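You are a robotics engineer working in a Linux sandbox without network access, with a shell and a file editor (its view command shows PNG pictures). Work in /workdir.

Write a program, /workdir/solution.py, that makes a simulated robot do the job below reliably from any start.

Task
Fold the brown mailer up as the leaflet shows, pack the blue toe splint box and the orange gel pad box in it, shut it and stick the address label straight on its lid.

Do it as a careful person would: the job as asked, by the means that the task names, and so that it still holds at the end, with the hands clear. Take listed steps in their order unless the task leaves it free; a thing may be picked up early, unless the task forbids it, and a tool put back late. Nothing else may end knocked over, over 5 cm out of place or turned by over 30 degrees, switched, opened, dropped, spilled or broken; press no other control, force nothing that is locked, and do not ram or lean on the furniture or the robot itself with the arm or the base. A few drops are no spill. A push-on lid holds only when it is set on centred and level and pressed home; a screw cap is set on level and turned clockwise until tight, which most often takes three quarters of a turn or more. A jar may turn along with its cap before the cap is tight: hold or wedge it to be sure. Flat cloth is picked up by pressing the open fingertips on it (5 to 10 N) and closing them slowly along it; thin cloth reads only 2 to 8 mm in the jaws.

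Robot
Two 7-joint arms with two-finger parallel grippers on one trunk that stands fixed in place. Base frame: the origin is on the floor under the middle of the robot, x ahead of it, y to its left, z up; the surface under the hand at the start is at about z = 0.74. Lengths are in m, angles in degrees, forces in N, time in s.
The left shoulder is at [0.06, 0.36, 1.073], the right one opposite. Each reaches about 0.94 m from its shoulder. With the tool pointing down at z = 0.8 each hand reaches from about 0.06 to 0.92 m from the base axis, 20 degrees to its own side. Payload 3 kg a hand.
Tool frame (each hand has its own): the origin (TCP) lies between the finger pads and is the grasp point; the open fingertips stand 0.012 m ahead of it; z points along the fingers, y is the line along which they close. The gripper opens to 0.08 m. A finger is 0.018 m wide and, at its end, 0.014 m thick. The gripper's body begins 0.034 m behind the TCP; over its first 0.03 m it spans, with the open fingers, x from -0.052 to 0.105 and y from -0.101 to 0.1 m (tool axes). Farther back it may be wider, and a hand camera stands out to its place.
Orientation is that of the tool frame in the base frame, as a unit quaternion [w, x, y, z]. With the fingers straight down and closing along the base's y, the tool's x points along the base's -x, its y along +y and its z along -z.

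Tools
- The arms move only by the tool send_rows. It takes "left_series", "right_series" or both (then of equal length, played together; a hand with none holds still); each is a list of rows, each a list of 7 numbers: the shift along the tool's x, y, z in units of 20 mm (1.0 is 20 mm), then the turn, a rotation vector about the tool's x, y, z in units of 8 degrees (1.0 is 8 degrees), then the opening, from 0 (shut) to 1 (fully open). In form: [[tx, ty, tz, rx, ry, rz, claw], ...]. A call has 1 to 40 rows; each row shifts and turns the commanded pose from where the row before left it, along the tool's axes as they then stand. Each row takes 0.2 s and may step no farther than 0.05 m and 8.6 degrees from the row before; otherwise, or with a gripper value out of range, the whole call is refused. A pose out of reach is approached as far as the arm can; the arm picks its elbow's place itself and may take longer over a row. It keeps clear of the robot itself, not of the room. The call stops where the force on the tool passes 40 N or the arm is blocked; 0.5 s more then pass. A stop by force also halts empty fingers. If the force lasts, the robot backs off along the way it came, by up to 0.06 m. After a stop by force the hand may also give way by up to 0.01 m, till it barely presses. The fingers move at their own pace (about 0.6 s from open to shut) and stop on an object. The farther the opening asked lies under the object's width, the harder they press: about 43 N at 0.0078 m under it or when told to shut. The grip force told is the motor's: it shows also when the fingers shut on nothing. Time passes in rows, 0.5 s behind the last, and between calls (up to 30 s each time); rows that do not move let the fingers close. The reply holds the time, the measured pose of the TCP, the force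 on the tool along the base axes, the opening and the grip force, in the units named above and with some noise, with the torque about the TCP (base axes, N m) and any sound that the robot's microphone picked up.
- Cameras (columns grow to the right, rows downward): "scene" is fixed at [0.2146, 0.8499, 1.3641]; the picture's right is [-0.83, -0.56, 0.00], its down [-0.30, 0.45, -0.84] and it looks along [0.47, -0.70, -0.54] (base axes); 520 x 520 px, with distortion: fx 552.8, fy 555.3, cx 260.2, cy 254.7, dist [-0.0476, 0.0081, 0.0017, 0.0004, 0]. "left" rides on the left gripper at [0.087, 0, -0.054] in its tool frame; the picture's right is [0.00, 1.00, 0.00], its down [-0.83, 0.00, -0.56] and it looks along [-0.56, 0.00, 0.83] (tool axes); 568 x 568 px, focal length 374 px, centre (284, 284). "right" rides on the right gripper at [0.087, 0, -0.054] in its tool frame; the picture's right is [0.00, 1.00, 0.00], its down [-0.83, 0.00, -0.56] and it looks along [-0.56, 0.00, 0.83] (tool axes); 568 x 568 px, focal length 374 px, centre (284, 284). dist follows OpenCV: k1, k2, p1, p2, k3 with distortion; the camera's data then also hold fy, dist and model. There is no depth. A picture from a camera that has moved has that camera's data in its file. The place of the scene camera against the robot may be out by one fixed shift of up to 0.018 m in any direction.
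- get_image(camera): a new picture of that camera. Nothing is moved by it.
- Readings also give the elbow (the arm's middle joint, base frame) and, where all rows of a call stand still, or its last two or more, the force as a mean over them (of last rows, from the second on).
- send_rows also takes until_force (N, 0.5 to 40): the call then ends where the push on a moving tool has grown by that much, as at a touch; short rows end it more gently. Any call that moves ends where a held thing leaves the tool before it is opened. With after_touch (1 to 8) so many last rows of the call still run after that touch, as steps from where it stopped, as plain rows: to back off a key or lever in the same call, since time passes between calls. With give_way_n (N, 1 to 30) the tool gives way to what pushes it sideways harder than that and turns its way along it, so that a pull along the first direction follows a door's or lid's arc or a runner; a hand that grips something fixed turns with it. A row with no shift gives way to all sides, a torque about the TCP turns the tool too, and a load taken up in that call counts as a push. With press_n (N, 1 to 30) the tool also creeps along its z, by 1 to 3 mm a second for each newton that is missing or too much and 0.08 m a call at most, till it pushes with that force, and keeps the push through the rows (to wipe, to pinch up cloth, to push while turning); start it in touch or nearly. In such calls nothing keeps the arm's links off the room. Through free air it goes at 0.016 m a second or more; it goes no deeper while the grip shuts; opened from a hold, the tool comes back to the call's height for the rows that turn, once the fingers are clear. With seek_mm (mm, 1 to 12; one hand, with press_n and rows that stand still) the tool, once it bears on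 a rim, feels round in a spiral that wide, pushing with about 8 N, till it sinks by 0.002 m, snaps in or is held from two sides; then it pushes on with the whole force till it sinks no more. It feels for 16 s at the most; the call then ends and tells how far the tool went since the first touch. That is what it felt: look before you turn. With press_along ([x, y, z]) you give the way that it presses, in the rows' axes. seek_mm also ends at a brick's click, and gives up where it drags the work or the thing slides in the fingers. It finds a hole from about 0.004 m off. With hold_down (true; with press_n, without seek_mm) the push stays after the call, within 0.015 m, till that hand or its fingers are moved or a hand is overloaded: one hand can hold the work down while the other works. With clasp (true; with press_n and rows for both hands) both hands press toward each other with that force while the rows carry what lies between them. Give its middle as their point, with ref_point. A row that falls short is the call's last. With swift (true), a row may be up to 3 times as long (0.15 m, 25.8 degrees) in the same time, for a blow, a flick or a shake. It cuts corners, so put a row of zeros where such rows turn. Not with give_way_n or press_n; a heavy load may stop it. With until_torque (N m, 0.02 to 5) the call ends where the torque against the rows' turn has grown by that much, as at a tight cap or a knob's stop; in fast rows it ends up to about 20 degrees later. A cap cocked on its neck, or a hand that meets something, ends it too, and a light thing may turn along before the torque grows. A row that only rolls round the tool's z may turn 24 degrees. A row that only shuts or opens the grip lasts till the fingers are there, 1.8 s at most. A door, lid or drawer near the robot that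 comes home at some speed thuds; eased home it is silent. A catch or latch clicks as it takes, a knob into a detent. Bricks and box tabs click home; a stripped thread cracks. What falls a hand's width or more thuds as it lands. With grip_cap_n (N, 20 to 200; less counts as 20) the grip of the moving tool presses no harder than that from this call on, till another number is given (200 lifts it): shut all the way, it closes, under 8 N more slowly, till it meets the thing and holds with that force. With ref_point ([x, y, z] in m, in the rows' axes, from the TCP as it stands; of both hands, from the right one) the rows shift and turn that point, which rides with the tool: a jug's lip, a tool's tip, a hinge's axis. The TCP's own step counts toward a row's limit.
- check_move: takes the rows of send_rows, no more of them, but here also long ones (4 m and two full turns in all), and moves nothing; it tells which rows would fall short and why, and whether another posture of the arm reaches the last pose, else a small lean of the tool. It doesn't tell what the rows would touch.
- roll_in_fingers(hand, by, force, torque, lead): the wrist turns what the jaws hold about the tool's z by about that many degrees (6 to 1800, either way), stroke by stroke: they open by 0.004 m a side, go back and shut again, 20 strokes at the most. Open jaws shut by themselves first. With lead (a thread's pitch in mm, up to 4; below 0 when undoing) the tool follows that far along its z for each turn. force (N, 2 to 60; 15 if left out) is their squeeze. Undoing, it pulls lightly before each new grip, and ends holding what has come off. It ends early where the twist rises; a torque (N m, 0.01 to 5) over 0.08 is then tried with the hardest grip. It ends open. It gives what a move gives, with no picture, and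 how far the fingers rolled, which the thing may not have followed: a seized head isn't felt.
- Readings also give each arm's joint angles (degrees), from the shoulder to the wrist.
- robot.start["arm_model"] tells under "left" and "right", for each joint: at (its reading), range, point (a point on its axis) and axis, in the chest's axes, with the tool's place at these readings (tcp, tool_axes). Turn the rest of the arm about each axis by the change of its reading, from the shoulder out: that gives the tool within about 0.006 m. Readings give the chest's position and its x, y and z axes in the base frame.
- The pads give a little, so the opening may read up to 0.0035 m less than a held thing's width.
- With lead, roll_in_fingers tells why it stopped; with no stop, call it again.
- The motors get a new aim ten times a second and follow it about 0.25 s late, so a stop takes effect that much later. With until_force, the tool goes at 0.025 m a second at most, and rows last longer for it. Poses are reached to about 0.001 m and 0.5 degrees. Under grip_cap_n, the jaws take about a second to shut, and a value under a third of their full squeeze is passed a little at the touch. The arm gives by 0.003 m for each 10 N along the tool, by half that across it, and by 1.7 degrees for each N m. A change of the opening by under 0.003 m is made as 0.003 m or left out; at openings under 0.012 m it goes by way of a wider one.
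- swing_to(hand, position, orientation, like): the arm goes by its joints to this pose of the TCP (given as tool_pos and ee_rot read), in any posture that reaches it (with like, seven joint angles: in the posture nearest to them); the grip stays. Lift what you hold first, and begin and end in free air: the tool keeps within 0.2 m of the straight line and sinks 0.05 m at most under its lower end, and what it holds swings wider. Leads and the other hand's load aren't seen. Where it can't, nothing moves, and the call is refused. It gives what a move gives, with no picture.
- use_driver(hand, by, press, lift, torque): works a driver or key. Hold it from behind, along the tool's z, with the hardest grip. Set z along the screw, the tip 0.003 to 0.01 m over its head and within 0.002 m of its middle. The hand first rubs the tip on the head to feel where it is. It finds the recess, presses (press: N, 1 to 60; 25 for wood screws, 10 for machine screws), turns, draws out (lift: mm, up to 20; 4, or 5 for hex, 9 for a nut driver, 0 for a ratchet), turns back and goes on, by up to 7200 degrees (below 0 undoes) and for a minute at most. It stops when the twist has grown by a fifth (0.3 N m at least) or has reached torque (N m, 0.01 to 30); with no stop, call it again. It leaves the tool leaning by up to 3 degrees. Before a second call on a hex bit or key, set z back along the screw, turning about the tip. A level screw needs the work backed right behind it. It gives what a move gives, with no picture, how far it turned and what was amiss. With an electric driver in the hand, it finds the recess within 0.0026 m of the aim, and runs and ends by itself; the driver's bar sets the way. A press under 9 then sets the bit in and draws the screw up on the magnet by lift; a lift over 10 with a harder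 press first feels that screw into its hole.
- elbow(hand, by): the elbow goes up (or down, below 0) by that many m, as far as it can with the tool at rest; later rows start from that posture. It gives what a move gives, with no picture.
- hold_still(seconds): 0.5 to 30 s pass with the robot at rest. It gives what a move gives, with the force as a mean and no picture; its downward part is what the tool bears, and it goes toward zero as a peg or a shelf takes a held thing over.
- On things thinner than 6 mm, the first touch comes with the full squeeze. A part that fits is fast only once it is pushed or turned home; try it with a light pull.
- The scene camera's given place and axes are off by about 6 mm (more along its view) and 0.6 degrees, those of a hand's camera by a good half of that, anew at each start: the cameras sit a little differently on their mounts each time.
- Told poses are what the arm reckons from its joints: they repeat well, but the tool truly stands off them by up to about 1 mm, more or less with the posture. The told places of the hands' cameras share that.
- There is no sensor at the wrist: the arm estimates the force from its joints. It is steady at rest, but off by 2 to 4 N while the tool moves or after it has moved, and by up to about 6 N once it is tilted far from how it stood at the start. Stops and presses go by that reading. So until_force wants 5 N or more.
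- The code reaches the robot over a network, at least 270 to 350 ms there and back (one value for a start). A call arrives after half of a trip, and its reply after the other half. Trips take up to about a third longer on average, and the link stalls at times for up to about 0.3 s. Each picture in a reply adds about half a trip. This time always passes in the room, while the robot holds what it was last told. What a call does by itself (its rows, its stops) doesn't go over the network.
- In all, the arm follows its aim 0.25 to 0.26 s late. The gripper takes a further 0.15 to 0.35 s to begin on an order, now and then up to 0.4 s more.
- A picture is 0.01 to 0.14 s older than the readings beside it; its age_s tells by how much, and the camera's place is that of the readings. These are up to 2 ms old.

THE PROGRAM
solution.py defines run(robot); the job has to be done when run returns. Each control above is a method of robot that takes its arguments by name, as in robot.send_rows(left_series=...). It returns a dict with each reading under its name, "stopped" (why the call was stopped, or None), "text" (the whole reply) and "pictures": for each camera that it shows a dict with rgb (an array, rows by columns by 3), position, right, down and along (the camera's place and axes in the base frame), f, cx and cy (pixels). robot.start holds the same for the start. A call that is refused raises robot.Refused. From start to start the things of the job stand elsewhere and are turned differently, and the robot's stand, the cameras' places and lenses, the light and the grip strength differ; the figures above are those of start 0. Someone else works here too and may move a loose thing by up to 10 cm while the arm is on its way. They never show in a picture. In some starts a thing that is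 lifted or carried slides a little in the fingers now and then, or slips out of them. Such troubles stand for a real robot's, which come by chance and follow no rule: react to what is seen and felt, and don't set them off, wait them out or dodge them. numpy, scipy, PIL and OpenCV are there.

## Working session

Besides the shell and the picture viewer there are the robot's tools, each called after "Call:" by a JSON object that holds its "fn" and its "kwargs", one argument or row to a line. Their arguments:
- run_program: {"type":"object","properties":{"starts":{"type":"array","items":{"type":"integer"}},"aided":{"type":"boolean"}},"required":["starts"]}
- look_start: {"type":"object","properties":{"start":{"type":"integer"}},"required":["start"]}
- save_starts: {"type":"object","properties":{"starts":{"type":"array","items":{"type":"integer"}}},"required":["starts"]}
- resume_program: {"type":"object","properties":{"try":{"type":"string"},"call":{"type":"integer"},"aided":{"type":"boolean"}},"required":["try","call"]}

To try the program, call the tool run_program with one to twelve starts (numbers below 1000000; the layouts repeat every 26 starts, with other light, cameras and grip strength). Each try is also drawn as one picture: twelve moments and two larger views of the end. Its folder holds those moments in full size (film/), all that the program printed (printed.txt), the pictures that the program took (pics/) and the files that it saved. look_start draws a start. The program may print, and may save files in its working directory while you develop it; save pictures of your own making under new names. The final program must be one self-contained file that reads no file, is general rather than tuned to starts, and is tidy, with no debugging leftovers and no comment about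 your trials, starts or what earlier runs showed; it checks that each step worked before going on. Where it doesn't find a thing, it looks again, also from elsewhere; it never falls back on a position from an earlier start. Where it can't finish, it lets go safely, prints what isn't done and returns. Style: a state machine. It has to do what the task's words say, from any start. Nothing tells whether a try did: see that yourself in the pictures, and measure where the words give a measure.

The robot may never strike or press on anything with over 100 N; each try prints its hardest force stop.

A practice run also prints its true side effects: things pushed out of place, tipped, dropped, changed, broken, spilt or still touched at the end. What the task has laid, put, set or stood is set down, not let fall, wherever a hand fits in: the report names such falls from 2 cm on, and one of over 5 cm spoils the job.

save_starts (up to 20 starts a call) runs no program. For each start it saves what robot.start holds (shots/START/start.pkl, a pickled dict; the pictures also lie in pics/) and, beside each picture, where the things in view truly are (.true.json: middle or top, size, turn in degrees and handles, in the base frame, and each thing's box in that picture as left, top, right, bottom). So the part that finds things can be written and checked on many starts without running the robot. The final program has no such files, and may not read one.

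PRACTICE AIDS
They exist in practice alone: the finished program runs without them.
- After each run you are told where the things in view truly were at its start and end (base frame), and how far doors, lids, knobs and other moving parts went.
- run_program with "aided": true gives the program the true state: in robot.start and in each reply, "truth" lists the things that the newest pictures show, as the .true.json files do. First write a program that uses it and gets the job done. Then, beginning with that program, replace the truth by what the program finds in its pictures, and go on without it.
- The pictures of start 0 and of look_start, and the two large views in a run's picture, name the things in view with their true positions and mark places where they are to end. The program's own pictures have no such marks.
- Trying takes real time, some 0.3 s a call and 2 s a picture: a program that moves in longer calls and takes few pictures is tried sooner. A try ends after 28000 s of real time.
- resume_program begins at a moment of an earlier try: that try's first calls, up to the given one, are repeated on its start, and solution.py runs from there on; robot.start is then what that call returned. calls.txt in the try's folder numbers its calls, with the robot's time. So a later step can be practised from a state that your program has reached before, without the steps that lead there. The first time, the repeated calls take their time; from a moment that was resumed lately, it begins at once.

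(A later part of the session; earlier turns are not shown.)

```bash
cd /workdir && sed -n 331,800p src/4_job.py
```

```text
    def pinch(self, hand, what, thickness):
        self.arms.send({hand: [self.arms.aim[hand].but(gap=0)] * 3})
        require(abs(self.arms.opening(hand) - thickness) < 0.3 * thickness + 0.7, what + ' is not in the fingers')

    def let_go(self):
        hand, self.holder = self.holder, None
        self.arms.grip(hand, 34)
        self.arms.move(hand, self.arms.aim[hand].backed(60), 20)

    def hold(self, goal, work):
        """Pinches the front wall with the holding hand of goal and slides the mailer there by it;
        the other hand gets ready for its work."""
        arms, (hand, worker) = self.arms, hands_of(goal)
        if self.holder == worker:
            self.let_go()
            self.watch()
        frame = frame_of(self.mailer, goal.side)
        slide = [front_pinch(step) for step in glide(frame, Frame(goal.centre, wrap(goal.yaw, frame.yaw)), 15, 6)]
        if not self.holder:
            pinch = frame.shifted(front_pinch(frame, 34), v=-3)
            self.make_ready(worker, work, slide)
            arms.travel(self.headroom(), **{hand: pinch.backed(45)})
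            self.confirm(worker)
            arms.move(hand, [pinch, front_pinch(frame, 34)], 15)
            self.pinch(hand, 'the front wall', CARD)
            self.holder, self.mailer['front'] = hand, 90
        if np.linalg.norm(goal.centre - frame.centre) > 0.001 or abs(wrap(goal.yaw - frame.yaw)) > 0.1:
            arms.move(hand, slide)
            self.mailer.update(state_of(goal))
        require(arms.opening(hand) > CARD / 2, 'the front wall slipped out of the fingers')
        self.make_ready(worker, work)

    def beside(self, frame, camera):
        """A place beside the mailer where the working hand has room to turn its camera this way."""
        return frame.pose((215, 10, 100), camera)

    def inspect(self, frame, fresh):
        """Looks at the held mailer with the working hand."""
        arms, hand = self.arms, hands_of(frame)[1]
        now = arms.aim[hand]
        arms.move(hand, [now.raised(max(0, 80 - now.height)), now.but(tip=frame.at(215, 10, 120))])
        self.look(self.views_from(0, **{hand: lookout(hand, frame.at(0, PIVOT))}), fresh)
        self.mailer.update(state_of(frame))

    def fold_ears(self, side):
        arms, frame = self.arms, self.table.station(EAR_DEPTH, -90, side)
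        hand = hands_of(frame)[1]
        for ear, camera, lean, away in (('front ear', -90, 6, (0, 0, 50)), ('back ear', 180, 44, (50, 0, 30))):
            sweep = [frame.pose(point, camera, (lean, 0)) for point in EAR_SWEEPS[ear]]
            way = [self.beside(frame, camera), frame.shifted(sweep[0], 40, 0, 20)]
            self.hold(frame, way + sweep)
            arms.travel(0, **{hand: way[0]})
            arms.move(hand, way[1])
            arms.move(hand, sweep[0], 15)
            arms.move(hand, sweep[1:], 9)
            arms.wait(5 + 5 * self.tries)
            arms.move(hand, sweep[6:3:-1] + [frame.shifted(sweep[4], *away)], 12)
            self.inspect(frame, {(ear, side): 83})
            self.require_angle((ear, side), 50, 180)

    def left_ears(self):
        self.fold_ears(-1)
        return State.RIGHT_EARS

    def right_ears(self):
        self.fold_ears(1)
        return State.RIGHT_WALL

    def roll_wall(self, side, first):
        arms, frame = self.arms, self.table.station(25, -90, side)
        hand = hands_of(frame)[1]
        under, up, over, down = roll_paths(frame)
        self.hold(frame, [self.beside(frame, -90)] + under + up + over + down + [wall_pose(frame, 73, 20)])
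        arms.travel(0, **{hand: self.beside(frame, -90)})
        arms.move(hand, under[0])
        arms.feel(hand, under[1])
        arms.move(hand, under[2], 12)
        arms.move(hand, up)
        arms.move(hand, over, 6)
        arms.move(hand, down, 6, 5)
        latched = self.latch(hand, frame, first)
        arms.move(hand, [wall_pose(frame, 78, 32), wall_pose(frame, 78, 90)], 12)
        self.inspect(frame, {(panel, side): 90 for panel in ('outer', 'top', 'inner')})
        require(latched, 'the tabs of the wall did not click home')
        self.require_angle(('outer', side), 75, 105)

    def latch(self, hand, frame, first):
        """Squeezes the double wall and bears down on it, by turns with open and with shut fingers, till it clicks."""
        arms, idle = self.arms, self.arms.force(hand)[2]
        arms.heard = ''

        def clicked():
            return 'click' in arms.heard

        def bear(limit):
            for _ in range(14):
                if not clicked() and arms.force(hand)[2] - idle <= limit:
                    arms.move(hand, arms.aim[hand].raised(-2))
            for _ in range(3):
                arms.wait(2)
                if clicked():
                    break
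        for attempt in range(4):
            arms.move(hand, wall_pose(frame, 73, 28), 6)
            arms.grip(hand, 0)
            arms.wait(8 if first and not attempt else 2)
            if (attempt + first) % 2:
                arms.grip(hand, 34)
                arms.move(hand, [wall_pose(frame, 90, 26), wall_pose(frame, 90, 16)], 3)
                bear(30)
                arms.move(hand, wall_pose(frame, 86, 26), 6)
            else:
                arms.grip(hand, 0, grip_cap_n=20)
                bear(27)
                arms.move(hand, wall_pose(frame, 90, 28, 0), 6)
                arms.grip(hand, 34, grip_cap_n=200)
                if clicked():
                    arms.move(hand, [wall_pose(frame, 80, 26), wall_pose(frame, 80, 12)], 4)
                    arms.wait(2)
            if clicked():
                return True
        return False

    def right_wall(self):
        self.roll_wall(1, True)
        return State.LEFT_WALL

    def left_wall(self):
        self.roll_wall(-1, False)
        self.mailer['back'] = 90
        return State.PACK_BLUE

    # ------------------------------------------------------------ packing, shutting and labelling

    def bring(self, goal):
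        """Slides the folded mailer to goal, unless it is there, and returns its frame."""
        frame = frame_of(self.mailer)
        if self.holder or np.linalg.norm(goal.centre - frame.centre) > 0.015 or abs(wrap(goal.yaw - frame.yaw)) > 8:
            self.hold(goal.sided(-1), [lookout('left', goal.at(0, PIVOT))])
            self.let_go()
            self.watch({'lid': self.mailer['lid']})
        return frame_of(self.mailer, goal.side)

    def packed(self, name, frame, under):
        """Whether the box is seen lying in the mailer."""
        x, y, _ = frame.at(0, 0)
        views = self.views_from(self.headroom(), left=frame.pose((30, -10, 200), 180, gap=80))
        return bool(find_good(views, name, (x - 0.04, x + 0.04, y - 0.05, y + 0.05), under))

    def pack(self, name, under):
        """Lays a box in the mailer, on the height under. It comes in from the side, below the open lid."""
        arms, frame = self.arms, self.bring(self.table.station(90, -90))
        if self.tries and self.packed(name, frame, under):
            return
        self.find(name)
        self.pick(name)

        def pose(u, v, w, lean=0):
            return frame.pose((u, v, w), 180, (0, lean))
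        u, v, _ = frame.of(arms.aim['left'].tip)
        self.carry(name, [pose(min(u, -230), v, 42), pose(-210, -35, 45)])
        self.confirm('right')
        self.carry(name, [pose(-180, -35, 95), pose(-20, -35, 95, -4), pose(0, 2, 85, -8)])
        arms.move('left', pose(0, 2, max(27, under + 12), -8), 6)
        self.taken_at = None
        arms.grip('left', GOODS[name][1] + 5.5, grip_cap_n=200)
        arms.move('left', [arms.aim['left'].backed(60), pose(-20, -35, 100).but(gap=60)], 15)
        require(self.packed(name, frame, under), 'the %s box is not in the mailer' % name)

    def pack_blue(self):
        self.pack('blue', CARD)
        return State.PACK_ORANGE

    def pack_orange(self):
        self.pack('orange', CARD + GOODS['blue'][2])
        return State.SHUT

    def shut(self):
        """While the right hand holds the mailer, the left raises the lid and bends the tuck flap
        between its fingers, so that the flap goes in behind the front wall."""
        arms, frame = self.arms, self.bring(self.table.station(125, 0, -1))
        arms.travel(110, right=side_pinch(frame, 24).raised(30))
        self.confirm('left')
        arms.move('right', side_pinch(frame, 24), 12)
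        self.pinch('right', 'the side wall', 9)
        behind = straddle_pose(frame, 27, 44)
        arms.travel(0, left=frame.shifted(behind, v=130).but(lean=(0, 0)).raised(40))
        arms.move('left', [frame.shifted(behind, v=130), frame.shifted(behind, v=40)])
        arms.move('left', [straddle_pose(frame, *key) for key in (
            (27, 44), (42, 52), (58, 57), (72, 62), (84, 72), (90, 88), (92, 104), (94, 126))], 8)
        arms.wait(5 + 5 * self.tries)
        arms.grip('right', 20)
        arms.move('right', [arms.aim['right'].backed(30), arms.aim['right'].backed(150)], 25)
        arms.travel(0, right=lookout('right', frame.centre, 0.28))
        arms.move('left', [straddle_pose(frame, *key) for key in (
            (110, 126), (124, 126), (136, 126), (146, 124), (152, 122), (156, 118))], 5)
        arms.move('left', [lid_pose(frame, *key) for key in ((157, -18, 64), (164, -6, 66), (172, 4, 66), (180, 8, 66))], 4)
        arms.move('left', arms.aim['left'].raised(-6), 2)
        arms.wait(10)
        arms.move('left', arms.aim['left'].raised(30), 5)
        self.mailer.update({('wing', side): 90 for side in (1, -1)})
        self.watch({'lid': 90, 'tuck': 90})
        self.require_angle('lid', 84, 100)
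        return State.LABEL

    def find_label(self):
        table = self.table
        for back, spin in ((0.03, 0), (0.05, 40), (0.05, -40)):
            spot = frame_of(table.things['feeder']).at(0, -LABEL_OUT)
            views = self.views_from(200, right=overhead(spot, 200, back, spin))
            table.things['feeder'] = find_feeder(views, table.bounds) or find_feeder(self.scan()[1::2], table.bounds)
            require(table.things['feeder'], 'the feeder is not in sight')
            label = find_label(views, table.things['feeder'])
            if label:
                return frame_of(label)
        raise Setback('there is no label on the feeder')

    def take_label(self):
        """Pinches the label's free end. The hand leans to one side first and swings round to it from there.
        Returns the side that its camera is on, and by how much it stands askew to the label."""
        arms, label = self.arms, self.find_label()
        for skew, (sense, camera) in itertools.product((0, 15, -15, 30, -30), ((-1, 0), (1, 180), (-1, 180), (1, 0))):
            def pose(v, w, gap=30, swing=0, lean=60):
                return tab_pose(Frame(label.at(0, -28), label.yaw + skew), v, w, camera, gap, swing, lean)
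            way = [pose(-42, 150, swing=90 * sense, lean=0)] + [pose(-42, 150, swing=a * sense) for a in range(90, -1, -15)]
            path = arms.routes('right', way[0], 170)[0]
            for key in way[1:] + [pose(-32, 70), pose(-5, 65)]:
                path += between(path[-1], key.but(spin=wrap(key.spin, path[-1].spin)))
            if arms.reaches('right', path):
                break
        else:
            raise Setback('the label is out of reach')
        arms.travel(170, right=way[0])
        arms.move('right', way[1:])
        arms.move('right', pose(-32, 70), 12)
        arms.feel('right', pose(-5, 65))
        arms.move('right', [pose(0, 84, 0)] * 4, 4)
        arms.move('right', [pose(-2, 95, 0), pose(-12, 120, 0)], 4)
        arms.move('right', [key.but(gap=0) for key in way[::-1]])
        require(arms.opening('right') > 0.15, 'the label is not in the fingers')
        return camera, skew

    def label(self):
        """Lays the label's far end on the lid, holds it there with the left hand, lets go and dabs it down."""
        arms, frame = self.arms, frame_of(self.mailer)
        arms.travel(200, left=lookout('left', frame.centre))
        camera, skew = self.take_label()

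        def pose(v, w, gap=0, lean=60):
            return tab_pose(Frame(frame.at(0, -23), frame.yaw + skew), v, w, camera, gap, lean=lean)

        def dab(v, w):
            return frame.pose((0, v, w), 90, (0, 25), 0, (9, 0, 0))
        arms.travel(170, right=pose(7, 170, lean=0))
        self.confirm('left')
        arms.travel(0, left=dab(130, 150))
        arms.move('right', pose(7, 150))
        arms.move('right', pose(7, 108), 10)
        arms.move('right', [pose(7, 99), pose(3, 89), pose(-0.5, 79)], 3)
        arms.move('left', [dab(60, 90), dab(30, 70)], 15)
        arms.press('left', 12, 6)
        arms.move('right', [pose(v, 79, 24) for v in (-0.5, -6, -12, -26)], 3)
        arms.move('right', [pose(-51, 85, 24), pose(-101, 150, 24)])
        arms.lift('left', 15)
        for v in range(32, -41, -12):
            arms.move('left', dab(v, 70), 10)
            arms.press('left', 12, 7)
            arms.lift('left', 14)
        self.watch()
        return State.DONE


def run(robot):
    Job(robot).run()
```

```bash
cd /workdir && cat src/2_vision.py
```

```text
# ---------------------------------------------------------------- models of the things

CARD = 3.0


def mailer_panels():
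    """The flat blank. name: (parent, a point on the hinge, direction away from the hinge, outline)."""
    panels = {
        'base': (None, None, None, oblong(-93.2, 93.2, -56.5, 56.5)),
        'front': ('base', (0, -56.5), (0, -1),
                  [(-90, -56.5), (-90, -116.6), (-11, -116.6), (0, -106), (11, -116.6), (90, -116.6), (90, -56.5)]),
        'back': ('base', (0, 56.5), (0, 1), oblong(-90, 90, 56.5, 117.9)),
        'lid': ('back', (0, 117.9), (0, 1), oblong(-82, 82, 117.9, 227)),
        'tuck': ('lid', (0, 227), (0, 1), [(-77, 227), (77, 227), (77, 263), (71.3, 275.5), (59, 281.7),
                                           (-59, 281.7), (-71.3, 275.5), (-77, 263)])}
    ear = [(89.9, 59), (138, 59), (142, 62.5), (142, 99.2), (116, 113.5), (89.9, 114.5)]
    wing = [(82, 120), (92, 122), (104, 129), (115, 140), (126, 155), (133.3, 166), (133.3, 202.2), (82, 220.7)]
    inner = [(161.1, 53.3), (219.7, 50.4), (221.7, 38), (221.7, 22), (219.7, 18)]
    for side in (1, -1):
        for name, parent, hinge, outline in (
                ('front ear', 'front', 89.9, [(u, -v) for u, v in ear]),
                ('back ear', 'back', 89.9, ear),
                ('wing', 'lid', 82, wing),
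                ('outer', 'base', 93.2, oblong(93.2, 154.3, -57.5, 57.5)),
                ('top', ('outer', side), 154.3, oblong(154.3, 161.1, -54, 54)),
                ('inner', ('top', side), 161.1, inner + [(u, -v) for u, v in inner[::-1]])):
            panels[name, side] = parent, (side * hinge, 0), (side, 0), [(side * u, v) for u, v in outline]
    return panels


class Shape:
    """Hinged flat panels that reach from low to high. A state of it is a dict with x, y (mm),
    yaw and the angle of each panel that is not flat."""

    def __init__(self, panels, low, high, spacing):
        self.panels, self.low, self.high = panels, low, high
        rim = []
        for index, panel in enumerate(panels.values()):
            outline = np.array(panel[3], float)
            following = np.roll(outline, -1, 0)
            sense = np.sign((outline[:, 0] * following[:, 1] - outline[:, 1] * following[:, 0]).sum())
            for a, b in zip(outline, following):
                length = np.linalg.norm(b - a)
                along, count = (b - a) / length, max(1, int(length / spacing))
                rim += [(index, *(a + (b - a) * k), *along, sense * along[1], -sense * along[0])
                        for k in (np.arange(count) + 0.5) / count]
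        rim = np.array(rim)
        self.owner, self.rim, self.along, self.out = rim[:, 0].astype(int), rim[:, 1:3], rim[:, 3:5], rim[:, 5:7]

    def frames(self, state):
        placed = {None: (turn([0, 0, state['yaw']]), np.array([state['x'], state['y'], TABLE * 1000]))}
        for name, (parent, hinge, away, _) in self.panels.items():
            axes, origin = placed[parent]
            if state.get(name):
                fold, pivot = turn(np.array([away[1], -away[0], 0]) * state[name]), np.array([*hinge, CARD / 2])
                axes, origin = axes @ fold, origin + axes @ (pivot - fold @ pivot)
            placed[name] = axes, origin
        return [np.array([placed[name][i] for name in self.panels]) / 1000 for i in (0, 1)]

    @staticmethod
    def place(frames, owner, uv, w):
        return np.einsum('nij,nj->ni', frames[0][owner], np.c_[uv, np.broadcast_to(w, len(uv))]) + frames[1][owner]

    def solids(self, state):
        frames = self.frames(state)
        return [np.vstack([self.place(frames, [i] * len(panel[3]), panel[3], w) for w in (self.low, self.high)])
                for i, panel in enumerate(self.panels.values())]

    def footprint(self, state):
        return self.place(self.frames(state), self.owner, self.rim, 0)

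    def contour(self, view, state):
        """The rim points that lie on the silhouette: their indices, heights, pixels and outward normals."""
        frames = self.frames(state)

        def pixels(uv, w=(self.low + self.high) / 2):
            return view.pixel(self.place(frames, self.owner, uv, w))
        middle = pixels(self.rim)
        normal = (pixels(self.rim + self.along) - middle)[:, ::-1] * [1, -1]
        normal /= np.linalg.norm(normal, axis=1)[:, None] + 1e-9
        normal *= np.sign(((pixels(self.rim + self.out) - middle) * normal).sum(1))[:, None]
        low, high = pixels(self.rim, self.low), pixels(self.rim, self.high)
        top = ((high - low) * normal).sum(1) > 0
        edge, body = np.where(top[:, None], high, low), view.paint(self.solids(state))
        keep = np.flatnonzero((sample(body, edge + 2.5 * normal) + sample(body, edge + 6 * normal) < 0.01)
                              & (sample(view.free, edge) > 0.99))
        return keep, np.where(top, self.high, self.low)[keep], edge[keep], normal[keep]


def slab(length, width, low, high):
    return Shape({'body': (None, None, None, oblong(-length / 2, length / 2, -width / 2, width / 2))}, low, high, 4)


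def frame_of(state, side=1):
    return Frame((state['x'] / 1000, state['y'] / 1000), state['yaw'], side)


def state_of(frame):
    return {'x': frame.centre[0] * 1000, 'y': frame.centre[1] * 1000, 'yaw': frame.yaw}


MAILER = Shape(mailer_panels(), 0, CARD, 6)
GOODS = {'blue': (105, 48, 18), 'orange': (85, 50, 17)}
FEEDER_SIZE = (118, 107, 75)
FEEDER = slab(*FEEDER_SIZE[:2], 0, FEEDER_SIZE[2])
LABEL_SIZE, LABEL_HEIGHT = (60, 80), 75
LABEL_OUT = 48              # from the middle of the feeder's body to that of the label
ROUGH = {'x': 30, 'y': 30, 'yaw': 20}


# ---------------------------------------------------------------- vision

def sample(image, pixels, order=1):
    return map_coordinates(image, [pixels[..., 1] - 0.5, pixels[..., 0] - 0.5], order=order, cval=0)


def closed(mask, size):
    return cv2.morphologyEx(np.float32(mask), cv2.MORPH_CLOSE, np.ones((size, size)))


class View:
    """A picture of a hand's camera, as brightness and warmth against the colour of the table."""

    def __init__(self, eyes, hand, picture, solids):
        self.eyes, self.hand = eyes, hand
        self.eye = np.array(picture['position'])
        self.axes = np.array([picture[key] for key in ('right', 'down', 'along')]).T
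        self.focal, self.centre = picture['f'], np.array([picture['cx'], picture['cy']])
        self.size = picture['rgb'].shape[:2]
        self.free = 1 - cv2.dilate(self.paint(solids), np.ones((11, 11)))       # not hidden by a hand
        self.free[:4] = self.free[-4:] = self.free[:, :4] = self.free[:, -4:] = 0
        rgb = cv2.GaussianBlur(np.float32(picture['rgb']), (0, 0), 0.8)
        if hand not in eyes.white:
            eyes.white[hand] = self.table_colour(rgb)
        rgb /= eyes.white[hand]
        self.light = rgb.mean(2)
        self.warm = (rgb[..., 0] - rgb[..., 2]) / (3 * self.light + 0.05)
        self.brown = np.clip(np.minimum(self.warm / 0.15, (0.4 - self.warm) / 0.1), 0, 1)

    def table_colour(self, rgb):
        x, y = np.meshgrid(np.arange(0.5, 0.8, 0.004), np.arange(-0.55, 0.55, 0.004))
        pixels = self.pixel(np.c_[x.ravel(), y.ravel(), np.full(x.size, TABLE)])
        column, row = pixels[sample(self.free, pixels, 0) > 0].astype(int).T
        colours = rgb[row, column]
        return np.median(colours[(np.ptp(colours, axis=1) < 0.25 * colours.max(1)) & (colours.max(1) > 80)], 0)

    def camera(self):
        """Place and axes of the camera, with the error of its mount taken out."""
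        mount = self.eyes.mount[self.hand]
        axes = self.axes @ turn(mount[3:])
        return self.eye + axes @ mount[:3] / 1000, axes

    def pixel(self, points):
        eye, axes = self.camera()
        local = (points - eye) @ axes
        return self.centre + self.focal * local[..., :2] / np.maximum(local[..., 2:], 1e-3)

    def ground(self, pixels, height):
        eye, axes = self.camera()
        rays = np.c_[(pixels - self.centre) / self.focal, np.ones(len(pixels))] @ axes.T
        return eye + rays * ((TABLE + height / 1000 - eye[2]) / np.minimum(rays[:, 2], -1e-3))[:, None]

    def paint(self, solids):
        """The silhouette of convex solids, each given by its corners and cut off just before the lens."""
        image = np.zeros(self.size, np.uint8)
        for corners in solids:
            depth = (corners - self.eye) @ self.axes[:, 2] - 0.02
            ahead, behind = np.flatnonzero(depth > 0), np.flatnonzero(depth <= 0)
            cuts = [corners[i] + (corners[j] - corners[i]) * depth[i] / (depth[i] - depth[j])
                    for i in ahead for j in behind]
            if len(ahead):
                outline = np.int32(np.clip(self.pixel(np.vstack([corners[ahead], *cuts])) - 0.5, -2e4, 2e4) * 8)
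                cv2.fillConvexPoly(image, cv2.convexHull(outline), 1, shift=3)
        return np.float32(image)


class Eyes:
    def __init__(self, arms):
        self.arms = arms
        self.mount = {hand: np.zeros(6) for hand in HANDS}      # shift (mm) and turn (degrees) of each camera
        self.white = {}

    def views(self, hands=HANDS):
        return [View(self, hand, self.arms.robot.get_image(camera=hand)['pictures'][hand],
                     [solid for other in HANDS for solid in self.hand_solids(other, other != hand)]) for hand in hands]

    def hand_solids(self, hand, whole):
        half = self.arms.opening(hand) / 2
        boxes = [((-11, 11), (s * (half - 2), s * (half + thick)), z)
                 for s in (1, -1) for thick, z in ((17, (-7, 14)), (28, (-36, -7)))]
        if whole:
            boxes += [((-33, 33), (-104, 104), (-150, -33)), ((-56, 116), (-20, 20), (-100, -42)),
                      ((-58, 58), (-58, 58), (-350, -105))]
        pose = self.arms.measured(hand)
        return [pose.points(list(itertools.product(*box))) for box in boxes]


def find_steps(view, mask, pixels, normals, reach):
    """How far along each normal the mask steps down, and whether it does so at all."""
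    offsets = np.arange(-reach - 5, reach + 5.1, 0.5)
    line = pixels[:, None] + offsets[:, None] * normals[:, None]
    total, seen = np.cumsum(sample(mask, line), 1), sample(view.free, line, 0)
    i, n = np.arange(10, len(offsets) - 10), np.arange(len(pixels))
    step = (2 * total[:, i] - total[:, i - 10] - total[:, i + 10]) / 10 * seen[:, i - 10] * seen[:, i + 10]
    best = (step * (1 - 0.3 * abs(offsets[i]) / reach)).argmax(1)
    k = i[best]
    inside, outside = (total[n, k - 6] - total[n, k - 10]) / 4, (total[n, k + 10] - total[n, k + 6]) / 4
    level = ((total[n, k + 6] - total[n, k - 6]) / 12 - outside) / np.maximum(inside - outside, 0.1)
    return offsets[k] + 0.25 + 6 * (level - 0.5), step[n, best] > 0.5


def fit(shape, views, masks, state, spread, reaches, mounts=None):
    """Fits the silhouette to the masks by the entries of state that spread names (with how far each may be
    out), and by the cameras' mounts if given. Returns the state and the share of the contour that fits."""
    keys, hands = list(spread), list(mounts or ())
    prior = np.r_[[state.get(key, 0.0) for key in keys], np.zeros(6 * len(hands))]
    sigma = np.r_[list(spread.values()), [3, 3, 4, 0.35, 0.35, 0.35] * len(hands)]

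    def unpack(values):
        for i, hand in enumerate(hands):
            mounts[hand] = values[len(keys) + 6 * i:][:6].copy()
        return {**state, **dict(zip(keys, values))}

    def misfit(values):
        frames = shape.frames(unpack(values))
        return np.concatenate([(view.pixel(shape.place(frames, shape.owner[i], shape.rim[i], w)) * normals).sum(1) - goal
                               for view, i, w, normals, goal in matches])

    def cost(values):
        error, scale = misfit(values), reach / 4
        return np.r_[np.sign(error) * scale * np.sqrt(np.log1p((error / scale) ** 2)), (values - prior) / sigma]
    values = prior
    for reach in reaches:
        matches, count = [], 0
        for view, mask in zip(views, masks):
            i, w, pixels, normals = shape.contour(view, unpack(values))
            offset, good = find_steps(view, mask, pixels, normals, reach)
            matches.append((view, i[good], w[good], normals[good], ((pixels * normals).sum(1) + offset)[good]))
            count += len(i)
        values = prior + sigma * least_squares(lambda z: cost(prior + sigma * z), (values - prior) / sigma, max_nfev=12).x
    return unpack(values), (abs(misfit(values)) < 2.5).sum() / max(count, 30)


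def search(shape, views, masks, state, reach, turns, step):
    """The place within reach and turns of state where the mask lies just inside the contour and not outside it."""
    grid = np.arange(-reach, reach + 1, step)
    shifts = np.array([(x, y, 0) for x in grid for y in grid])[:, None] / 1000
    yaws = np.arange(-turns, turns + 1, 6)
    frames = shape.frames(state)
    centre, some = frames[1][0], np.arange(0, len(shape.rim), 1 + len(shape.rim) // 200)
    inner, outer = (shape.place(frames, shape.owner[some], shape.rim[some] + d * shape.out[some], shape.high)
                    for d in (-step, step))
    score = np.zeros((len(yaws), len(shifts)))
    for view, mask in zip(views, masks):
        vote = (cv2.GaussianBlur(mask, (0, 0), 3) - 0.5) * view.free
        hulls = [cv2.convexHull(np.float32(view.pixel(solid))) for solid in shape.solids(state)]
        clear = [all(cv2.pointPolygonTest(hull, pixel, False) < 0 for hull in hulls) for pixel in view.pixel(outer).tolist()]
        points, sign = np.vstack([inner[clear], outer[clear]]), np.repeat([1, -1], sum(clear))
        for j, yaw in enumerate(yaws):
            score[j] += sample(vote, view.pixel(centre + (points - centre) @ turn([0, 0, yaw]).T + shifts), 0) @ sign
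    j, i = np.unravel_index(score.argmax(), score.shape)
    x, y, _ = (centre + shifts[i, 0]) * 1000
    return {**state, 'x': x, 'y': y, 'yaw': state['yaw'] + yaws[j]}


def settle(views, state, keys):
    """Changes these entries of the mailer's state in steps while its silhouette comes to cover more brown."""
    votes = [(view.brown - 0.5) * view.free for view in views]

    def cover(trial):
        solids = MAILER.solids(trial)
        return sum(float((view.paint(solids) * vote).sum()) for view, vote in zip(views, votes))
    best = cover(state)
    for step in (12, 12, 6, 6, 3):
        for key, sense in itertools.product(keys, (1, -1)):
            trial = {**state, key: state.get(key, 0) + sense * step / (3 if key == 'yaw' else 1)}
            score = cover(trial)
            if score > best + 15:
                state, best = trial, score
    return state


def track_mailer(views, state, fresh):
    """The mailer near its expected state, or wherever it has been moved to; None if it isn't seen.
    The angles of the fresh hinges may be far from those expected."""
    hinges = [key for key in state if key not in ROUGH]
    masks, spread = [view.brown for view in views], {**ROUGH, **dict.fromkeys(hinges, 4), **dict.fromkeys(fresh, 20)}
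    best, best_share = None, 0.55
    for moved in (False, True):
        start = search(MAILER, views, masks, state, 132, 42, 12) if moved else state
        found, share = fit(MAILER, views, masks, settle(views, start, [*ROUGH, *fresh]), spread, (16, 8, 5))
        if share > best_share + 0.1 * moved:
            best, best_share = found, share
        if best_share > 0.75:
            break
    return best


def table_edge(views, axis, across, along):
    """The first of the places across at which a line (x or y constant, by axis) runs along a step in colour."""
    grid = np.broadcast_arrays(across[:, None], along)
    points = np.stack([grid[axis], grid[1 - axis], np.full(grid[0].shape, TABLE)], -1)
    steps, seen = 0, 0
    for view in views:
        pixels = view.pixel(points)
        usable = sample(view.free * (1 - cv2.dilate(np.float32(view.warm > 0.08), np.ones((9, 9)))), pixels, 0)
        usable = usable[4:] * usable[:-4]
        colour = np.log(sample(view.light, pixels) + 0.05), 5 * sample(view.warm, pixels)
        steps = steps + (np.minimum(np.hypot(*(c[4:] - c[:-4] for c in colour)) / 0.12, 1) * usable).sum(1)
        seen = seen + usable.sum(1)
    score = steps / (seen + 20)
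    strong = np.flatnonzero(score > max(0.4, 0.6 * score.max()))
    return across[2 + strong[0] + score[strong[0]:][:5].argmax()] if len(strong) else None


def patches(views, masks, height, area, bounds):
    """States at the middles of the patches of the masks that are about area (cm2) large, the likeliest first."""
    found = []
    for view, mask in zip(views, masks):
        solid = cv2.morphologyEx(np.uint8(mask * view.free), cv2.MORPH_OPEN, np.ones((3, 3)))
        for outline in cv2.findContours(np.uint8(closed(solid, 7)), cv2.RETR_EXTERNAL, cv2.CHAIN_APPROX_SIMPLE)[0]:
            hull = cv2.convexHull(np.float32(view.ground(outline[:, 0] + 0.5, height)[:, :2]))
            x, y = cv2.minAreaRect(hull)[0]
            off = abs(np.log(cv2.contourArea(hull) * 1e4 / area + 1e-9))
            if off < 1.1 and bounds[0] < x < bounds[1] and bounds[2] < y < bounds[3]:
                found.append((off + 3 * np.hypot(x - view.eye[0], y - view.eye[1]), x * 1000, y * 1000))
    return [{'x': x, 'y': y, 'yaw': 0} for _, x, y in sorted(found)[:4]]


def find_good(views, name, bounds, under=0):
    """The blue or the orange box, by the colour and the white band of its top; under: the height it lies at."""
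    length, width, height = GOODS[name]
    top = slab(length, width, under + height - 0.1, under + height)
    tints = [-view.warm if name == 'blue' else view.warm for view in views]
    for state in patches(views, [tint > (0.1 if name == 'blue' else 0.27) for tint in tints], top.high, 42, bounds):
        frame, near, masks = frame_of(state), [], []
        disc, ring = (np.array([frame.at(*r * ray(a), top.high) for a in range(0, 360, 10) for r in radii])
                      for radii in ((6, 12, 18, 24), (70, 85)))
        for view, tint in zip(views, tints):
            around = view.pixel(ring)
            around = around[sample(view.free, around, 0) > 0]
            level = np.percentile(sample(tint, view.pixel(disc)), 80)
            if len(around) > 12 and level > (0.12 if name == 'blue' else 0.3):
                white = np.clip((view.light / np.median(sample(view.light, around)) - 1.12) / 0.2, 0, 1)
                colour = np.clip((tint / level - (0.35 if name == 'blue' else 0.5)) / 0.3, 0, 1)
                near.append(view)
                masks.append(closed(np.maximum(colour, white * (abs(view.warm) < 0.11)), 7))
        if near:
            state, share = fit(top, near, masks, search(top, near, masks, state, 20, 90, 4), ROUGH, (10, 6, 4))
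            if share > 0.4:
                return state
    return None


def find_feeder(views, bounds):
    """The dark body of the feeder, turned so that its label sticks out toward -v."""
    masks = [np.float32(np.clip((0.8 - view.light) / 0.3, 0, 1) * (abs(view.warm) < 0.1)) for view in views]
    for state in patches(views, [mask > 0.7 for mask in masks], 45, 200, bounds):
        state, _ = fit(FEEDER, views, masks, search(FEEDER, views, masks, state, 32, 45, 8), ROUGH, (16, 8))

        def paleness(yaw):
            frame = frame_of({**state, 'yaw': yaw})
            front = np.array([frame.at(u, v, LABEL_HEIGHT) for u in range(-20, 21, 5) for v in range(-50, -14, 5)])
            return sum(sample(view.light * view.free, view.pixel(front)).sum() for view in views)
        yaw = wrap(max(state['yaw'] + 90 * np.arange(4), key=paleness))
        state, share = fit(FEEDER, views, masks, {**state, 'yaw': yaw}, ROUGH, (12, 6))
        if share > 0.3:
            return state
    return None


def find_label(views, feeder):
    """The label on the feeder, by its edges against the dark body."""
    frame = frame_of(feeder)
    masks = [closed(np.clip((view.light - 0.5) / 0.45, 0, 1), 5) for view in views]
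    state, share = fit(slab(*LABEL_SIZE, LABEL_HEIGHT, LABEL_HEIGHT + 0.2), views, masks,
                       state_of(Frame(frame.at(0, -LABEL_OUT), frame.yaw)), {'x': 5, 'y': 5, 'yaw': 3}, (10, 5, 3))
    return state if share > 0.35 else None
```

```bash
cd /workdir && cat mk.sh rs.py dev.py last.sh tr.sh; ls; ls tmp | head -80
```

```text
#!/bin/bash
cd /workdir; cat src/*.py > prog.py; export OMP_NUM_THREADS=1; for k in "$@"; do python3 mock.py 1 $k > tmp/m_$k.txt 2>&1 & done; wait; for k in "$@"; do cat tmp/m_$k.txt; done | grep -v 'is packed' | cut -c1-${W:-170}
import sys,glob,re,os
os.system('cat /workdir/src/*.py > /workdir/prog.py')
extra=sys.argv[3] if len(sys.argv)>3 else 'tries=2'
if sys.argv[1]=='-': res=None; extra=sys.argv[2] if len(sys.argv)>2 else 'tries=2'
else:
    d=glob.glob('/workdir/runs/%s*'%sys.argv[1])[0]; res=(sys.argv[1],sys.argv[2])
    t=float(re.search(r'== %s t([\d.]+)'%sys.argv[2],open(d+'/log.txt').read()).group(1))
    c=min((l.split() for l in open(d+'/calls.txt')),key=lambda l:abs(float(l[1])-t)); print(os.path.basename(d),'call',c,t)
open('/workdir/solution.py','w').write("import sys; sys.path.insert(0,'/workdir')\nimport dev\ndef run(robot): dev.run(robot,resume=%r,%s)\n"%(res,extra))
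"""development harness: logs, snapshots and resumes for prog.py"""
import numpy as np, cv2, pickle, glob, os, time, traceback, builtins
import prog as P
np.set_printoptions(precision=1,suppress=True,linewidth=200)
def log(*a,f='log.txt'):
    with open(f,'a') as o: builtins.print(*a,file=o)
def trace(*a): log(*a,f='trace.txt')
def both(*a): log(*a); trace('##',*a)
NAMES={'front wall':'front','back wall':'back','lid':'lid','tuck flap':'tuck'}
for s,n in ((1,'right'),(-1,'left')):
    for a,b in (('front ear','front ear'),('back ear','back ear'),('lid wing','wing'),('outer wall','outer'),('wall top','top'),('inner wall','inner')): NAMES[n+' '+a]=(b,s)
def short(k): return k if isinstance(k,str) else ('R' if k[1]>0 else 'L')+''.join(w[:3] if i else w[0] if ' ' in k[0] else w for i,w in enumerate(k[0].split()))
GOOD={'blue':'blue toe splint box','orange':'orange gel pad box'}
class Proxy:
    def __init__(s,robot):
        s.r=robot; s.start=robot.start; s.Refused=robot.Refused; s.truth={}; s.age={}; s.t=robot.start.get('time',0); s.shown={}; s.take(robot.start); s.job=None; s.n=0
    def take(s,r):
        s.t=r.get('time',s.t)
        for t in r.get('truth') or []: s.truth[t['name']]=t; s.age[t['name']]=s.t
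    def angles(s): return {k:s.truth['brown mailer '+n]['now'] for n,k in NAMES.items() if 'brown mailer '+n in s.truth}
    def pose(s):
        m=s.truth.get('brown mailer'); return m and (m['centre'][0]*1000,m['centre'][1]*1000,m['yaw'],m['tilt'])
    def call(s,name,**kw):
        r=getattr(s.r,name)(**kw); s.take(r); s.n+=1
        if name not in('get_image','check_move'):
            with open('moves.pkl','ab') as o: pickle.dump((name,kw,{k:v for k,v in r.items() if k not in('pictures','truth')}),o)
        if name in('send_rows','hold_still','swing_to','elbow'):
            o='%6.1f %s'%(s.t,'wait' if name=='hold_still' else '')
            fr=s.job and s.job.mailer and P.frame_of(s.job.mailer)
            for h in P.HANDS:
                if h+'_series' in kw or kw.get('hand')==h or name=='hold_still' and np.linalg.norm(r[h+'_force'])>4:
                    w,x,y,z=r[h+'_ee_rot']; tip=np.array(r[h+'_tool_pos'])+0.012*P.Rotation.from_quat([x,y,z,w]).as_matrix()[:,2]; F=np.array(r[h+'_force'])
                    if fr: tip=fr.of(tip); F=F@fr.axes
                    else: tip=tip*1000
                    o+=' %s%d (%.0f %.0f %.0f) F(%.0f %.0f %.0f) g%.1f'%(h[0].upper(),len(kw.get(h+'_series',())),*tip,*F,r[h+'_opening']*1000)
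                    J=np.array(r[h+'_joint angles'])
                    if np.abs(J-s.shown.get(h,0)).max()>12: o+=' J'+','.join('%.0f'%x for x in J); s.shown[h]=J
            a=s.angles()
            for k,v in a.items():
                if abs(v-s.shown.get(k,0))>=1.5: o+=' %s=%.0f'%(short(k),v); s.shown[k]=v
            p=s.pose()
            if p and p!=s.shown.get('p'): o+=' M(%.0f %.0f %.0f t%.0f)'%p; s.shown['p']=p
            trace(o)
            for l in r['text'].split('\n'):
                if not l.startswith(('left_','right_','chest','time','stopped: None','stops so','left joints','right joints')) and l.strip(): both('  %.0f TEXT'%s.t,l[:220])
        if name=='check_move': trace('check',r['text'][:150])
        return r
    def __getattr__(s,name):
        if name.startswith('__'): raise AttributeError(name)
        return lambda **kw: s.call(name,**kw)
def install(R):
    os.makedirs('views',exist_ok=True); os.makedirs('snap',exist_ok=True); count=[0]; init=P.View.__init__
    def view(self,eyes,hand,picture,solids):
        init(self,eyes,hand,picture,solids); count[0]+=1; self.id=count[0]
        pickle.dump((hand,{**picture,'rgb':cv2.imencode('.png',picture['rgb'])[1]},solids,dict(eyes.mount),dict(eyes.white),dict(R.truth),{k:R.t-v for k,v in R.age.items()}),open('views/%03d.pkl'%self.id,'wb'))
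    P.View.__init__=view
    shares=[]; fit=P.fit
    def fit2(*a,**k):
        r=fit(*a,**k); shares.append(r[1]); return r
    P.fit=fit2
    def err(s,t,m=360): return 'NONE' if not s else '(%.0f %.0f %.1f)'%(s['x'],s['y'],s['yaw']) if not t else 'e(%.1f %.1f %.1f)'%(s['x']-t['centre'][0]*1000,s['y']-t['centre'][1]*1000,P.wrap(s['yaw']-t['yaw'],0,m))
    def ids(views): return ','.join(v.hand[0]+str(v.id) for v in views)
    def wrapfn(name,show):
        f=getattr(P,name)
        def g(views,*a):
            del shares[:]; t0=time.process_time(); r=f(views,*a)
            with open('looks.pkl','ab') as o: pickle.dump((name,[v.id for v in views],a,r),o)
            both('  %.0f %s %s q%s %.1fs'%(R.t,name[:5] if name[0]=='t' else name[5:],ids(views),'/'.join('%.2f'%q for q in shares[-3:]),time.process_time()-t0),show(r,*a)); return r
        setattr(P,name,g)
    def mailer(r,state,fresh):
        if not r: return 'NONE'
        a=R.angles(); old=lambda k:'?' if R.t-R.age['brown mailer '+[n for n in NAMES if NAMES[n]==k][0]]>4 else ''
        return '(%.0f %.0f %.1f) '%(r['x'],r['y'],P.wrap(r['yaw']))+(err(r,R.truth['brown mailer']) if R.truth else '')+''.join(' %s %.0f/%s'%(short(k),r[k],'%.0f%s'%(a[k],old(k)) if k in a else '-') for k in r if k in fresh or k in a and abs(a[k]-r[k])>8 and not old(k))
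    wrapfn('track_mailer',mailer)
    wrapfn('find_good',lambda r,n,*a:n+' '+err(r,R.truth.get(GOOD[n]),180))
    wrapfn('find_label',lambda r,*a:err(r,R.truth.get('address label')))
    wrapfn('find_feeder',lambda r,*a:err(r,None))
    P.print=lambda *a: (both('%.0f PRINT'%R.t,*a),builtins.print(*a))
def snapshot(job,name):
    a=job.arms; r=a.robot; a.robot=None; a.reply={k:v for k,v in a.reply.items() if k not in('pictures',)}
    pickle.dump((job,r.t,r.truth,r.age),open('snap/%s.pkl'%name,'wb')); a.robot=r
class Stop(BaseException): pass
def run(robot,resume=None,until=None,setup=None,tries=None):
    R=Proxy(robot); install(R); t0=time.time()
    if tries: P.TRIES=tries
    if resume:
        job,t,truth,age=pickle.load(open(glob.glob('/workdir/runs/%s*/snap/%s.pkl'%tuple(resume))[0],'rb')); job.arms.robot=R; R.truth={**truth,**R.truth}; R.age={**age,**R.age}
        both('resumed',t,R.t)
    else: job=P.Job(R)
    R.job=job; step=P.Job.step
    def step2(self):
        name=self.state.name+(str(self.tries) if self.tries else ''); snapshot(self,name)
        both('== %s t%.1f real %.0f'%(name,R.t,time.time()-t0),'edge %.3f left %.3f lane %.2f'%(self.table.edge,self.table.left,self.table.lane) if name=='CLEAR' else '')
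        if self.state.name==until: raise Stop
        step(self)
    P.Job.step=step2
    try:
        if setup: setup(job,R)
        job.run()
    except Stop: pass
    except Exception: both(traceback.format_exc()[-900:])
    both('END t%.1f real %.0f'%(R.t,time.time()-t0),' '.join('%s=%.0f'%(short(k),v) for k,v in R.angles().items()))
#!/bin/bash
cd /workdir; R=$(ls -d runs/* | tail -1); date; echo $R; cat $R/log.txt | cut -c1-${W:-220}; cd $R
[ $# -gt 0 ] && python3 ../../mont.py ../../tmp/a.png ${C:-3} ${S:-480} $(for a in "$@"; do ls $a; done) 2>&1 | tail -1
#!/bin/bash
# trace of the last run between two times
cd /workdir; R=$(ls -d runs/* | tail -1); awk -v a=${1:-0} -v b=${2:-9999} '{t=($1=="##")?$2:$1; if (t+0>0) T=t+0; if (T>=a && T<=b) print}' $R/trace.txt | cut -c1-${W:-190}
__pycache__
core.py
d1.py
d2.py
d3.py
d4.py
d5.py
d6.py
d7.py
d8.py
data.py
dev.py
geom.py
last.sh
lib.py
mk.sh
mock.py
mont.py
ops.py
pics
prog.py
rect.py
rs.py
runs
shots
solution.py
src
start0
tmp
tr.sh
v1.py
v2.py
v3.py
v4.py
v5.py
v6.py
v7.py
v8.py
vis.py
a.png
all_left.png
all_right.png
all_scene.png
b.png
c.png
cal.pkl
k1.py
k2.py
k3.py
k4.py
k5.py
k6.py
k7.py
left.pkl
m1.txt
m_0:0.18.txt
m_10.txt
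m_9.txt
ops_start9_ok.py
seq_0_0.18.pkl
seq_10_0.0.pkl
seq_9_0.0.pkl
```

```bash
cd /workdir && cat mock.py; cat tmp/k4.py; cat tmp/k7.py; nproc
```

```text
"""runs prog.Job offline on a perfect robot, with the expected states in place of vision, and checks clearances"""
import sys, numpy as np, pickle, time, prog as P, geom as G
sys.path.insert(0,'/workdir/tmp')
from k4 import detail
from data import load,true_pose
class Refused(Exception): pass
class Robot:
    Refused=Refused
    def __init__(s,k,check=True):
        s.start=pickle.load(open('/workdir/shots/0/start.pkl','rb')); s.p={};s.R={};s.g={};s.t=0;s.check=check; s.q={h:G.ARM[h].q0.copy() for h in P.HANDS}; s.job=None; s.worst={}; s.seq=[]; s.sw=[]; s.calls=0
        for h in P.HANDS:
            w,x,y,z=s.start[h+'_ee_rot']; s.p[h]=np.array(s.start[h+'_tool_pos']); s.R[h]=P.Rotation.from_quat([x,y,z,w]).as_matrix(); s.g[h]=1
    def reply(s):
        r={'stopped':None,'heard':'click','text':'every row is in reach','time':s.t}
        for h in P.HANDS:
            r[h+'_joint angles']=np.degrees(s.q[h]); q=P.Rotation.from_matrix(s.R[h]).as_quat(); r[h+'_ee_rot']=[q[3],*q[:3]]; r[h+'_tool_pos']=s.p[h].copy(); st=s.job.state.name
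            tip=(s.p[h]+0.012*s.R[h][:,2])[2]; r[h+'_force']=[0,0,max(0,(0.743-tip)*3000) if h in s.job.arms.bearing and st!='LABEL' else 12*(tip<0.805 and st=='LABEL')]
            r[h+'_opening']=max(s.g[h]*.08,.047 if h=='left' and st in('CLEAR','PACK_BLUE','PACK_ORANGE') else .009 if st=='SHUT' and abs(s.R[h][2,2])<.8 else .003)
        return r
    def note(s,key,v,info):
        key=(s.job.state.name,key)
        if v<s.worst.get(key,(1e9,))[0]: s.worst[key]=(round(float(v)),info,round(s.t))
    def send_rows(s,left_series=None,right_series=None,**kw):
        S={'left':left_series,'right':right_series}; n=len(left_series or right_series); s.calls+=1; assert 0<n<=40
        for i in range(n):
            for h,rows in S.items():
                if rows:
                    r=np.array(rows[i]); assert np.linalg.norm(r[:3])*.02<=.05 and np.linalg.norm(r[3:6])*8<=8.6,(s.job.state,r)
                    s.p[h]=s.p[h]+s.R[h]@r[:3]*.02; s.R[h]=s.R[h]@P.turn(r[3:6]*8); s.g[h]=r[6]
                    if s.check:
                        s.q[h],e=G.ARM[h].track(s.p[h],s.R[h],s.q[h])
                        if e>3: s.note('reach '+h,-e,np.round(s.p[h],2))
                        m=np.degrees(np.minimum(s.q[h]-G.ARM[h].lim[:,0],G.ARM[h].lim[:,1]-s.q[h]))
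                        if m.min()<8: s.note('limit '+h,m.min(),s.js(h))
            s.t+=.2; s.seq.append((s.job.state.name,s.calls,{h:(s.p[h].copy(),s.R[h].copy(),s.g[h]) for h in P.HANDS}))
            if s.check and (i%2 or i==n-1):
                po={h:(s.p[h],s.R[h],s.g[h]) for h in P.HANDS}
                d=G.arm_arm(s.q,po)
                if d<55: s.note('AA',d,detail(s.q,s.g)[0][1]+' L'+s.js('left')+' R'+s.js('right'))
                if np.linalg.norm(s.p['left']-s.p['right'])<.3:
                    d,a,b=G.hand_hand(po['left'],po['right'])
                    if d<15: s.note('HH',d,a+'/'+b)
                if s.job.table:
                    for h in P.HANDS:
                        if S[h] and s.p[h][2]<1.0:
                            X,N=G.hand_world(po[h]); X=X[::3]; N=N[::3]
                            for name,st in s.job.table.things.items():
                                size=P.GOODS.get(name,P.FEEDER_SIZE)
                                if name!='feeder' and (s.job.taken_at or s.job.state.name in('SHUT','LABEL') or s.job.state.name[:4] in('PACK','CLEA')): continue
                                d=np.maximum(P.clearance(st,size,X),(X[:,2]-.74)*1000-size[2])
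                                if d.min()<12: s.note(h+' '+name,d.min(),N[d.argmin()])
                            if s.job.mailer.get('back'):
                                pts=np.vstack([np.linspace(a,b,8) for sol,nm in zip(P.MAILER.solids(s.job.mailer),P.MAILER.panels) if nm in('lid','tuck') or nm[0]=='wing' for a,b in zip(sol,np.roll(sol,1,0))])
                                d,nm,_=G.hand_vs_points(po[h],pts)
                                if d<8 and not(h=='left' and s.job.state.name in('BACK_WALL','SHUT','LABEL')): s.note(h+' lid',d,nm)
        s.t+=.9; return s.reply()
    def js(s,h): return ','.join('%.0f'%x for x in np.degrees(s.q[h]))
    def swing_to(s,hand,position,orientation,like):
        s.p[hand]=np.array(position); s.R[hand]=P.Rotation.from_quat(np.roll(orientation,-1)).as_matrix(); s.t+=2.5; s.sw.append('%s%s%.0f'%(s.job.state.name[:2],hand[0],like[2]))
        s.q[hand],e=G.ARM[hand].near(s.p[hand],s.R[hand],np.radians(like)); return s.reply()
    def hold_still(s,seconds): s.t+=seconds+.4; return s.reply()
    def check_move(s,**k): return s.reply()
def go(k,check=True,lane=None):
    d,t=load(k); c,yaw=true_pose(t); R=Robot(k,check); J=P.Job(R); R.job=J; st=lambda n:{'x':t[n]['centre'][0]*1000,'y':t[n]['centre'][1]*1000,'yaw':t[n]['yaw']}
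    L=st('address label'); pics=[0]
    def views(self,hands=P.HANDS): pics[0]+=len(hands); R.t+=.5*len(hands); return [None]*len(hands)
    P.Eyes.views=views; P.track_mailer=lambda v,s,f:dict(s); P.find_good=lambda v,n,*a:dict(J.table.things[n]); P.find_feeder=lambda *a:J.table.things['feeder']; P.find_label=lambda *a:L
    J.mailer={'x':c[0]*1000,'y':c[1]*1000,'yaw':yaw}; T=J.table=P.Table(.45 if k in(3,4,8,10) else .4,LEFT[k])
    T.things={'blue':st('blue toe splint box'),'orange':st('orange gel pad box'),'feeder':P.state_of(P.Frame(P.frame_of(L).at(0,48),L['yaw']))}; T.choose_lane(); T.lane=lane or T.lane; J.state=P.State.CLEAR
    J.arms.travel(200,**{h:P.overhead(np.array([.68,c[1]+.15*s]),200,spin=-150*s) for h,s in P.OUTWARD.items()}); R.worst={}
    plan=P.Table.plan_drag; legs=[]
    def plan2(m,g):
        t0=time.time(); r=plan(T,m,g); fr=P.glide(P.frame_of(m),r[0],20,6,50); rim=P.MAILER.footprint(m); rim=P.frame_of(m).of(rim)
        cl=min(P.clearance(s,z,f.centre+rim@f.axes.T/1000).min() for f in fr for s,z in T.others())
        legs.append('%s%d>(%.0f %.0f)%+.0f c%.0f r%.0f %.1fs'%(r[1][0],r[2],(r[0].centre[0]-T.edge)*1000,(r[0].centre[1]-T.lane)*1000,r[0].yaw-m['yaw'],cl,T.drag_risk(fr,rim)[0],time.time()-t0)); return r
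    T.plan_drag=plan2; before=dict(T.things); J.run()
    print(k,'lane %.2f t %.0f pics %d'%(T.lane,R.t,pics[0]),{n:'%.0f,%.0f'%(s['x']-before[n]['x'],s['y']-before[n]['y']) for n,s in T.things.items() if s!=before[n]},' | '.join(legs))
    print('    ',*R.sw)
    for key,v in R.worst.items(): print('    ',*key,*v)
try: LEFT=pickle.load(open('tmp/left.pkl','rb'))
except Exception:
    import v8; LEFT={}
    for k in range(13):
        V,t,E=v8.views(k); e=.45 if k in(3,4,8,10) else .4; LEFT[k]=P.table_edge([V[8]],1,np.arange(.5,.95,.002),np.arange(e+.03,e+.6,.004))
    pickle.dump(LEFT,open('tmp/left.pkl','wb'))
if __name__=='__main__':
    for k in sys.argv[2:]: go(int(k.split(':')[0]),sys.argv[1]=='1',float((k+':0').split(':')[1]))
import sys; sys.path.insert(0,'/workdir')
import numpy as np, geom as G, pickle,glob
def moves(run):
    f=open(glob.glob('/workdir/runs/%s*/moves.pkl'%run)[0],'rb'); o=[]
    try:
        while 1: o.append(pickle.load(f))
    except EOFError: return o
def detail(q,g):
    po={h:(*G.ARM[h].fk(q[h])[:2],g[h]) for h in q}; C={h:G.ARM[h].caps(q[h]) for h in q}; N=['up','f1','f2','w','l6']; o=[]
    for i,a in enumerate(C['left']):
        for j,b in enumerate(C['right']):
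            o.append(((np.linalg.norm(np.linspace(a[0],a[1],8)[:,None]-np.linspace(b[0],b[1],8),axis=2).min()-a[2]-b[2])*1000,'L%s/R%s'%(N[i],N[j])))
    for h,ot in(('left','right'),('right','left')):
        p,R,gg=po[h]
        for j,b in enumerate(C[ot]):
            D=G.hand_sdf((np.linspace(b[0],b[1],8)-p)@R*1000,G.G(gg)).min(1)-b[2]*1000
            o.append((D.min(),'%s.%s/%s'%(h[0],G.hand_boxes(G.G(gg))[D.argmin()][0],N[j])))
    return sorted(o)
if __name__=='__main__':
  for run in sys.argv[1:]:
    last=None
    for n,kw,r in moves(run):
        q={h:np.radians(r[h+'_joint angles']) for h in('left','right')}; o=detail(q,{h:min(1,max(0,r[h+'_opening']/.08)) for h in q})
        if o[0][0]<75 and (last is None or abs(o[0][0]-last)>2 or 'meet' in r['text']): print(run,r['time'],'MEET' if 'meet' in r['text'] else '',' '.join('%s %.0f'%(b,a) for a,b in o[:4]))
        last=o[0][0]
from k6 import *
for lane in (.1,.17):
    fr=P.Frame((.432,lane),0,-1)
    S=lambda *k:[P.tuck_pinch(fr,s*P.ray(r),sl) for r,s,sl in k]; Bn=lambda *k:[P.tuck_pinch(fr,61.4*P.ray(w)+109.1*P.ray(l),sl) for w,l,sl in k]
    for top,lean,u in (((84,171,92),30,-25),((84,171,92),36,-25),((80,171,86),30,-25),((80,171,86),30,-45)):
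        scan('back %s %d %d'%(top,lean,u),'left',S((0,171,90),(35,171,98),(60,171,98),(72,171,92),top,(60,171,70),(22,171,46))+Bn((90,25,70),(155,46,65)),fr.pose((u,-22,6),-90,(0,-lean),80),1)
2
```

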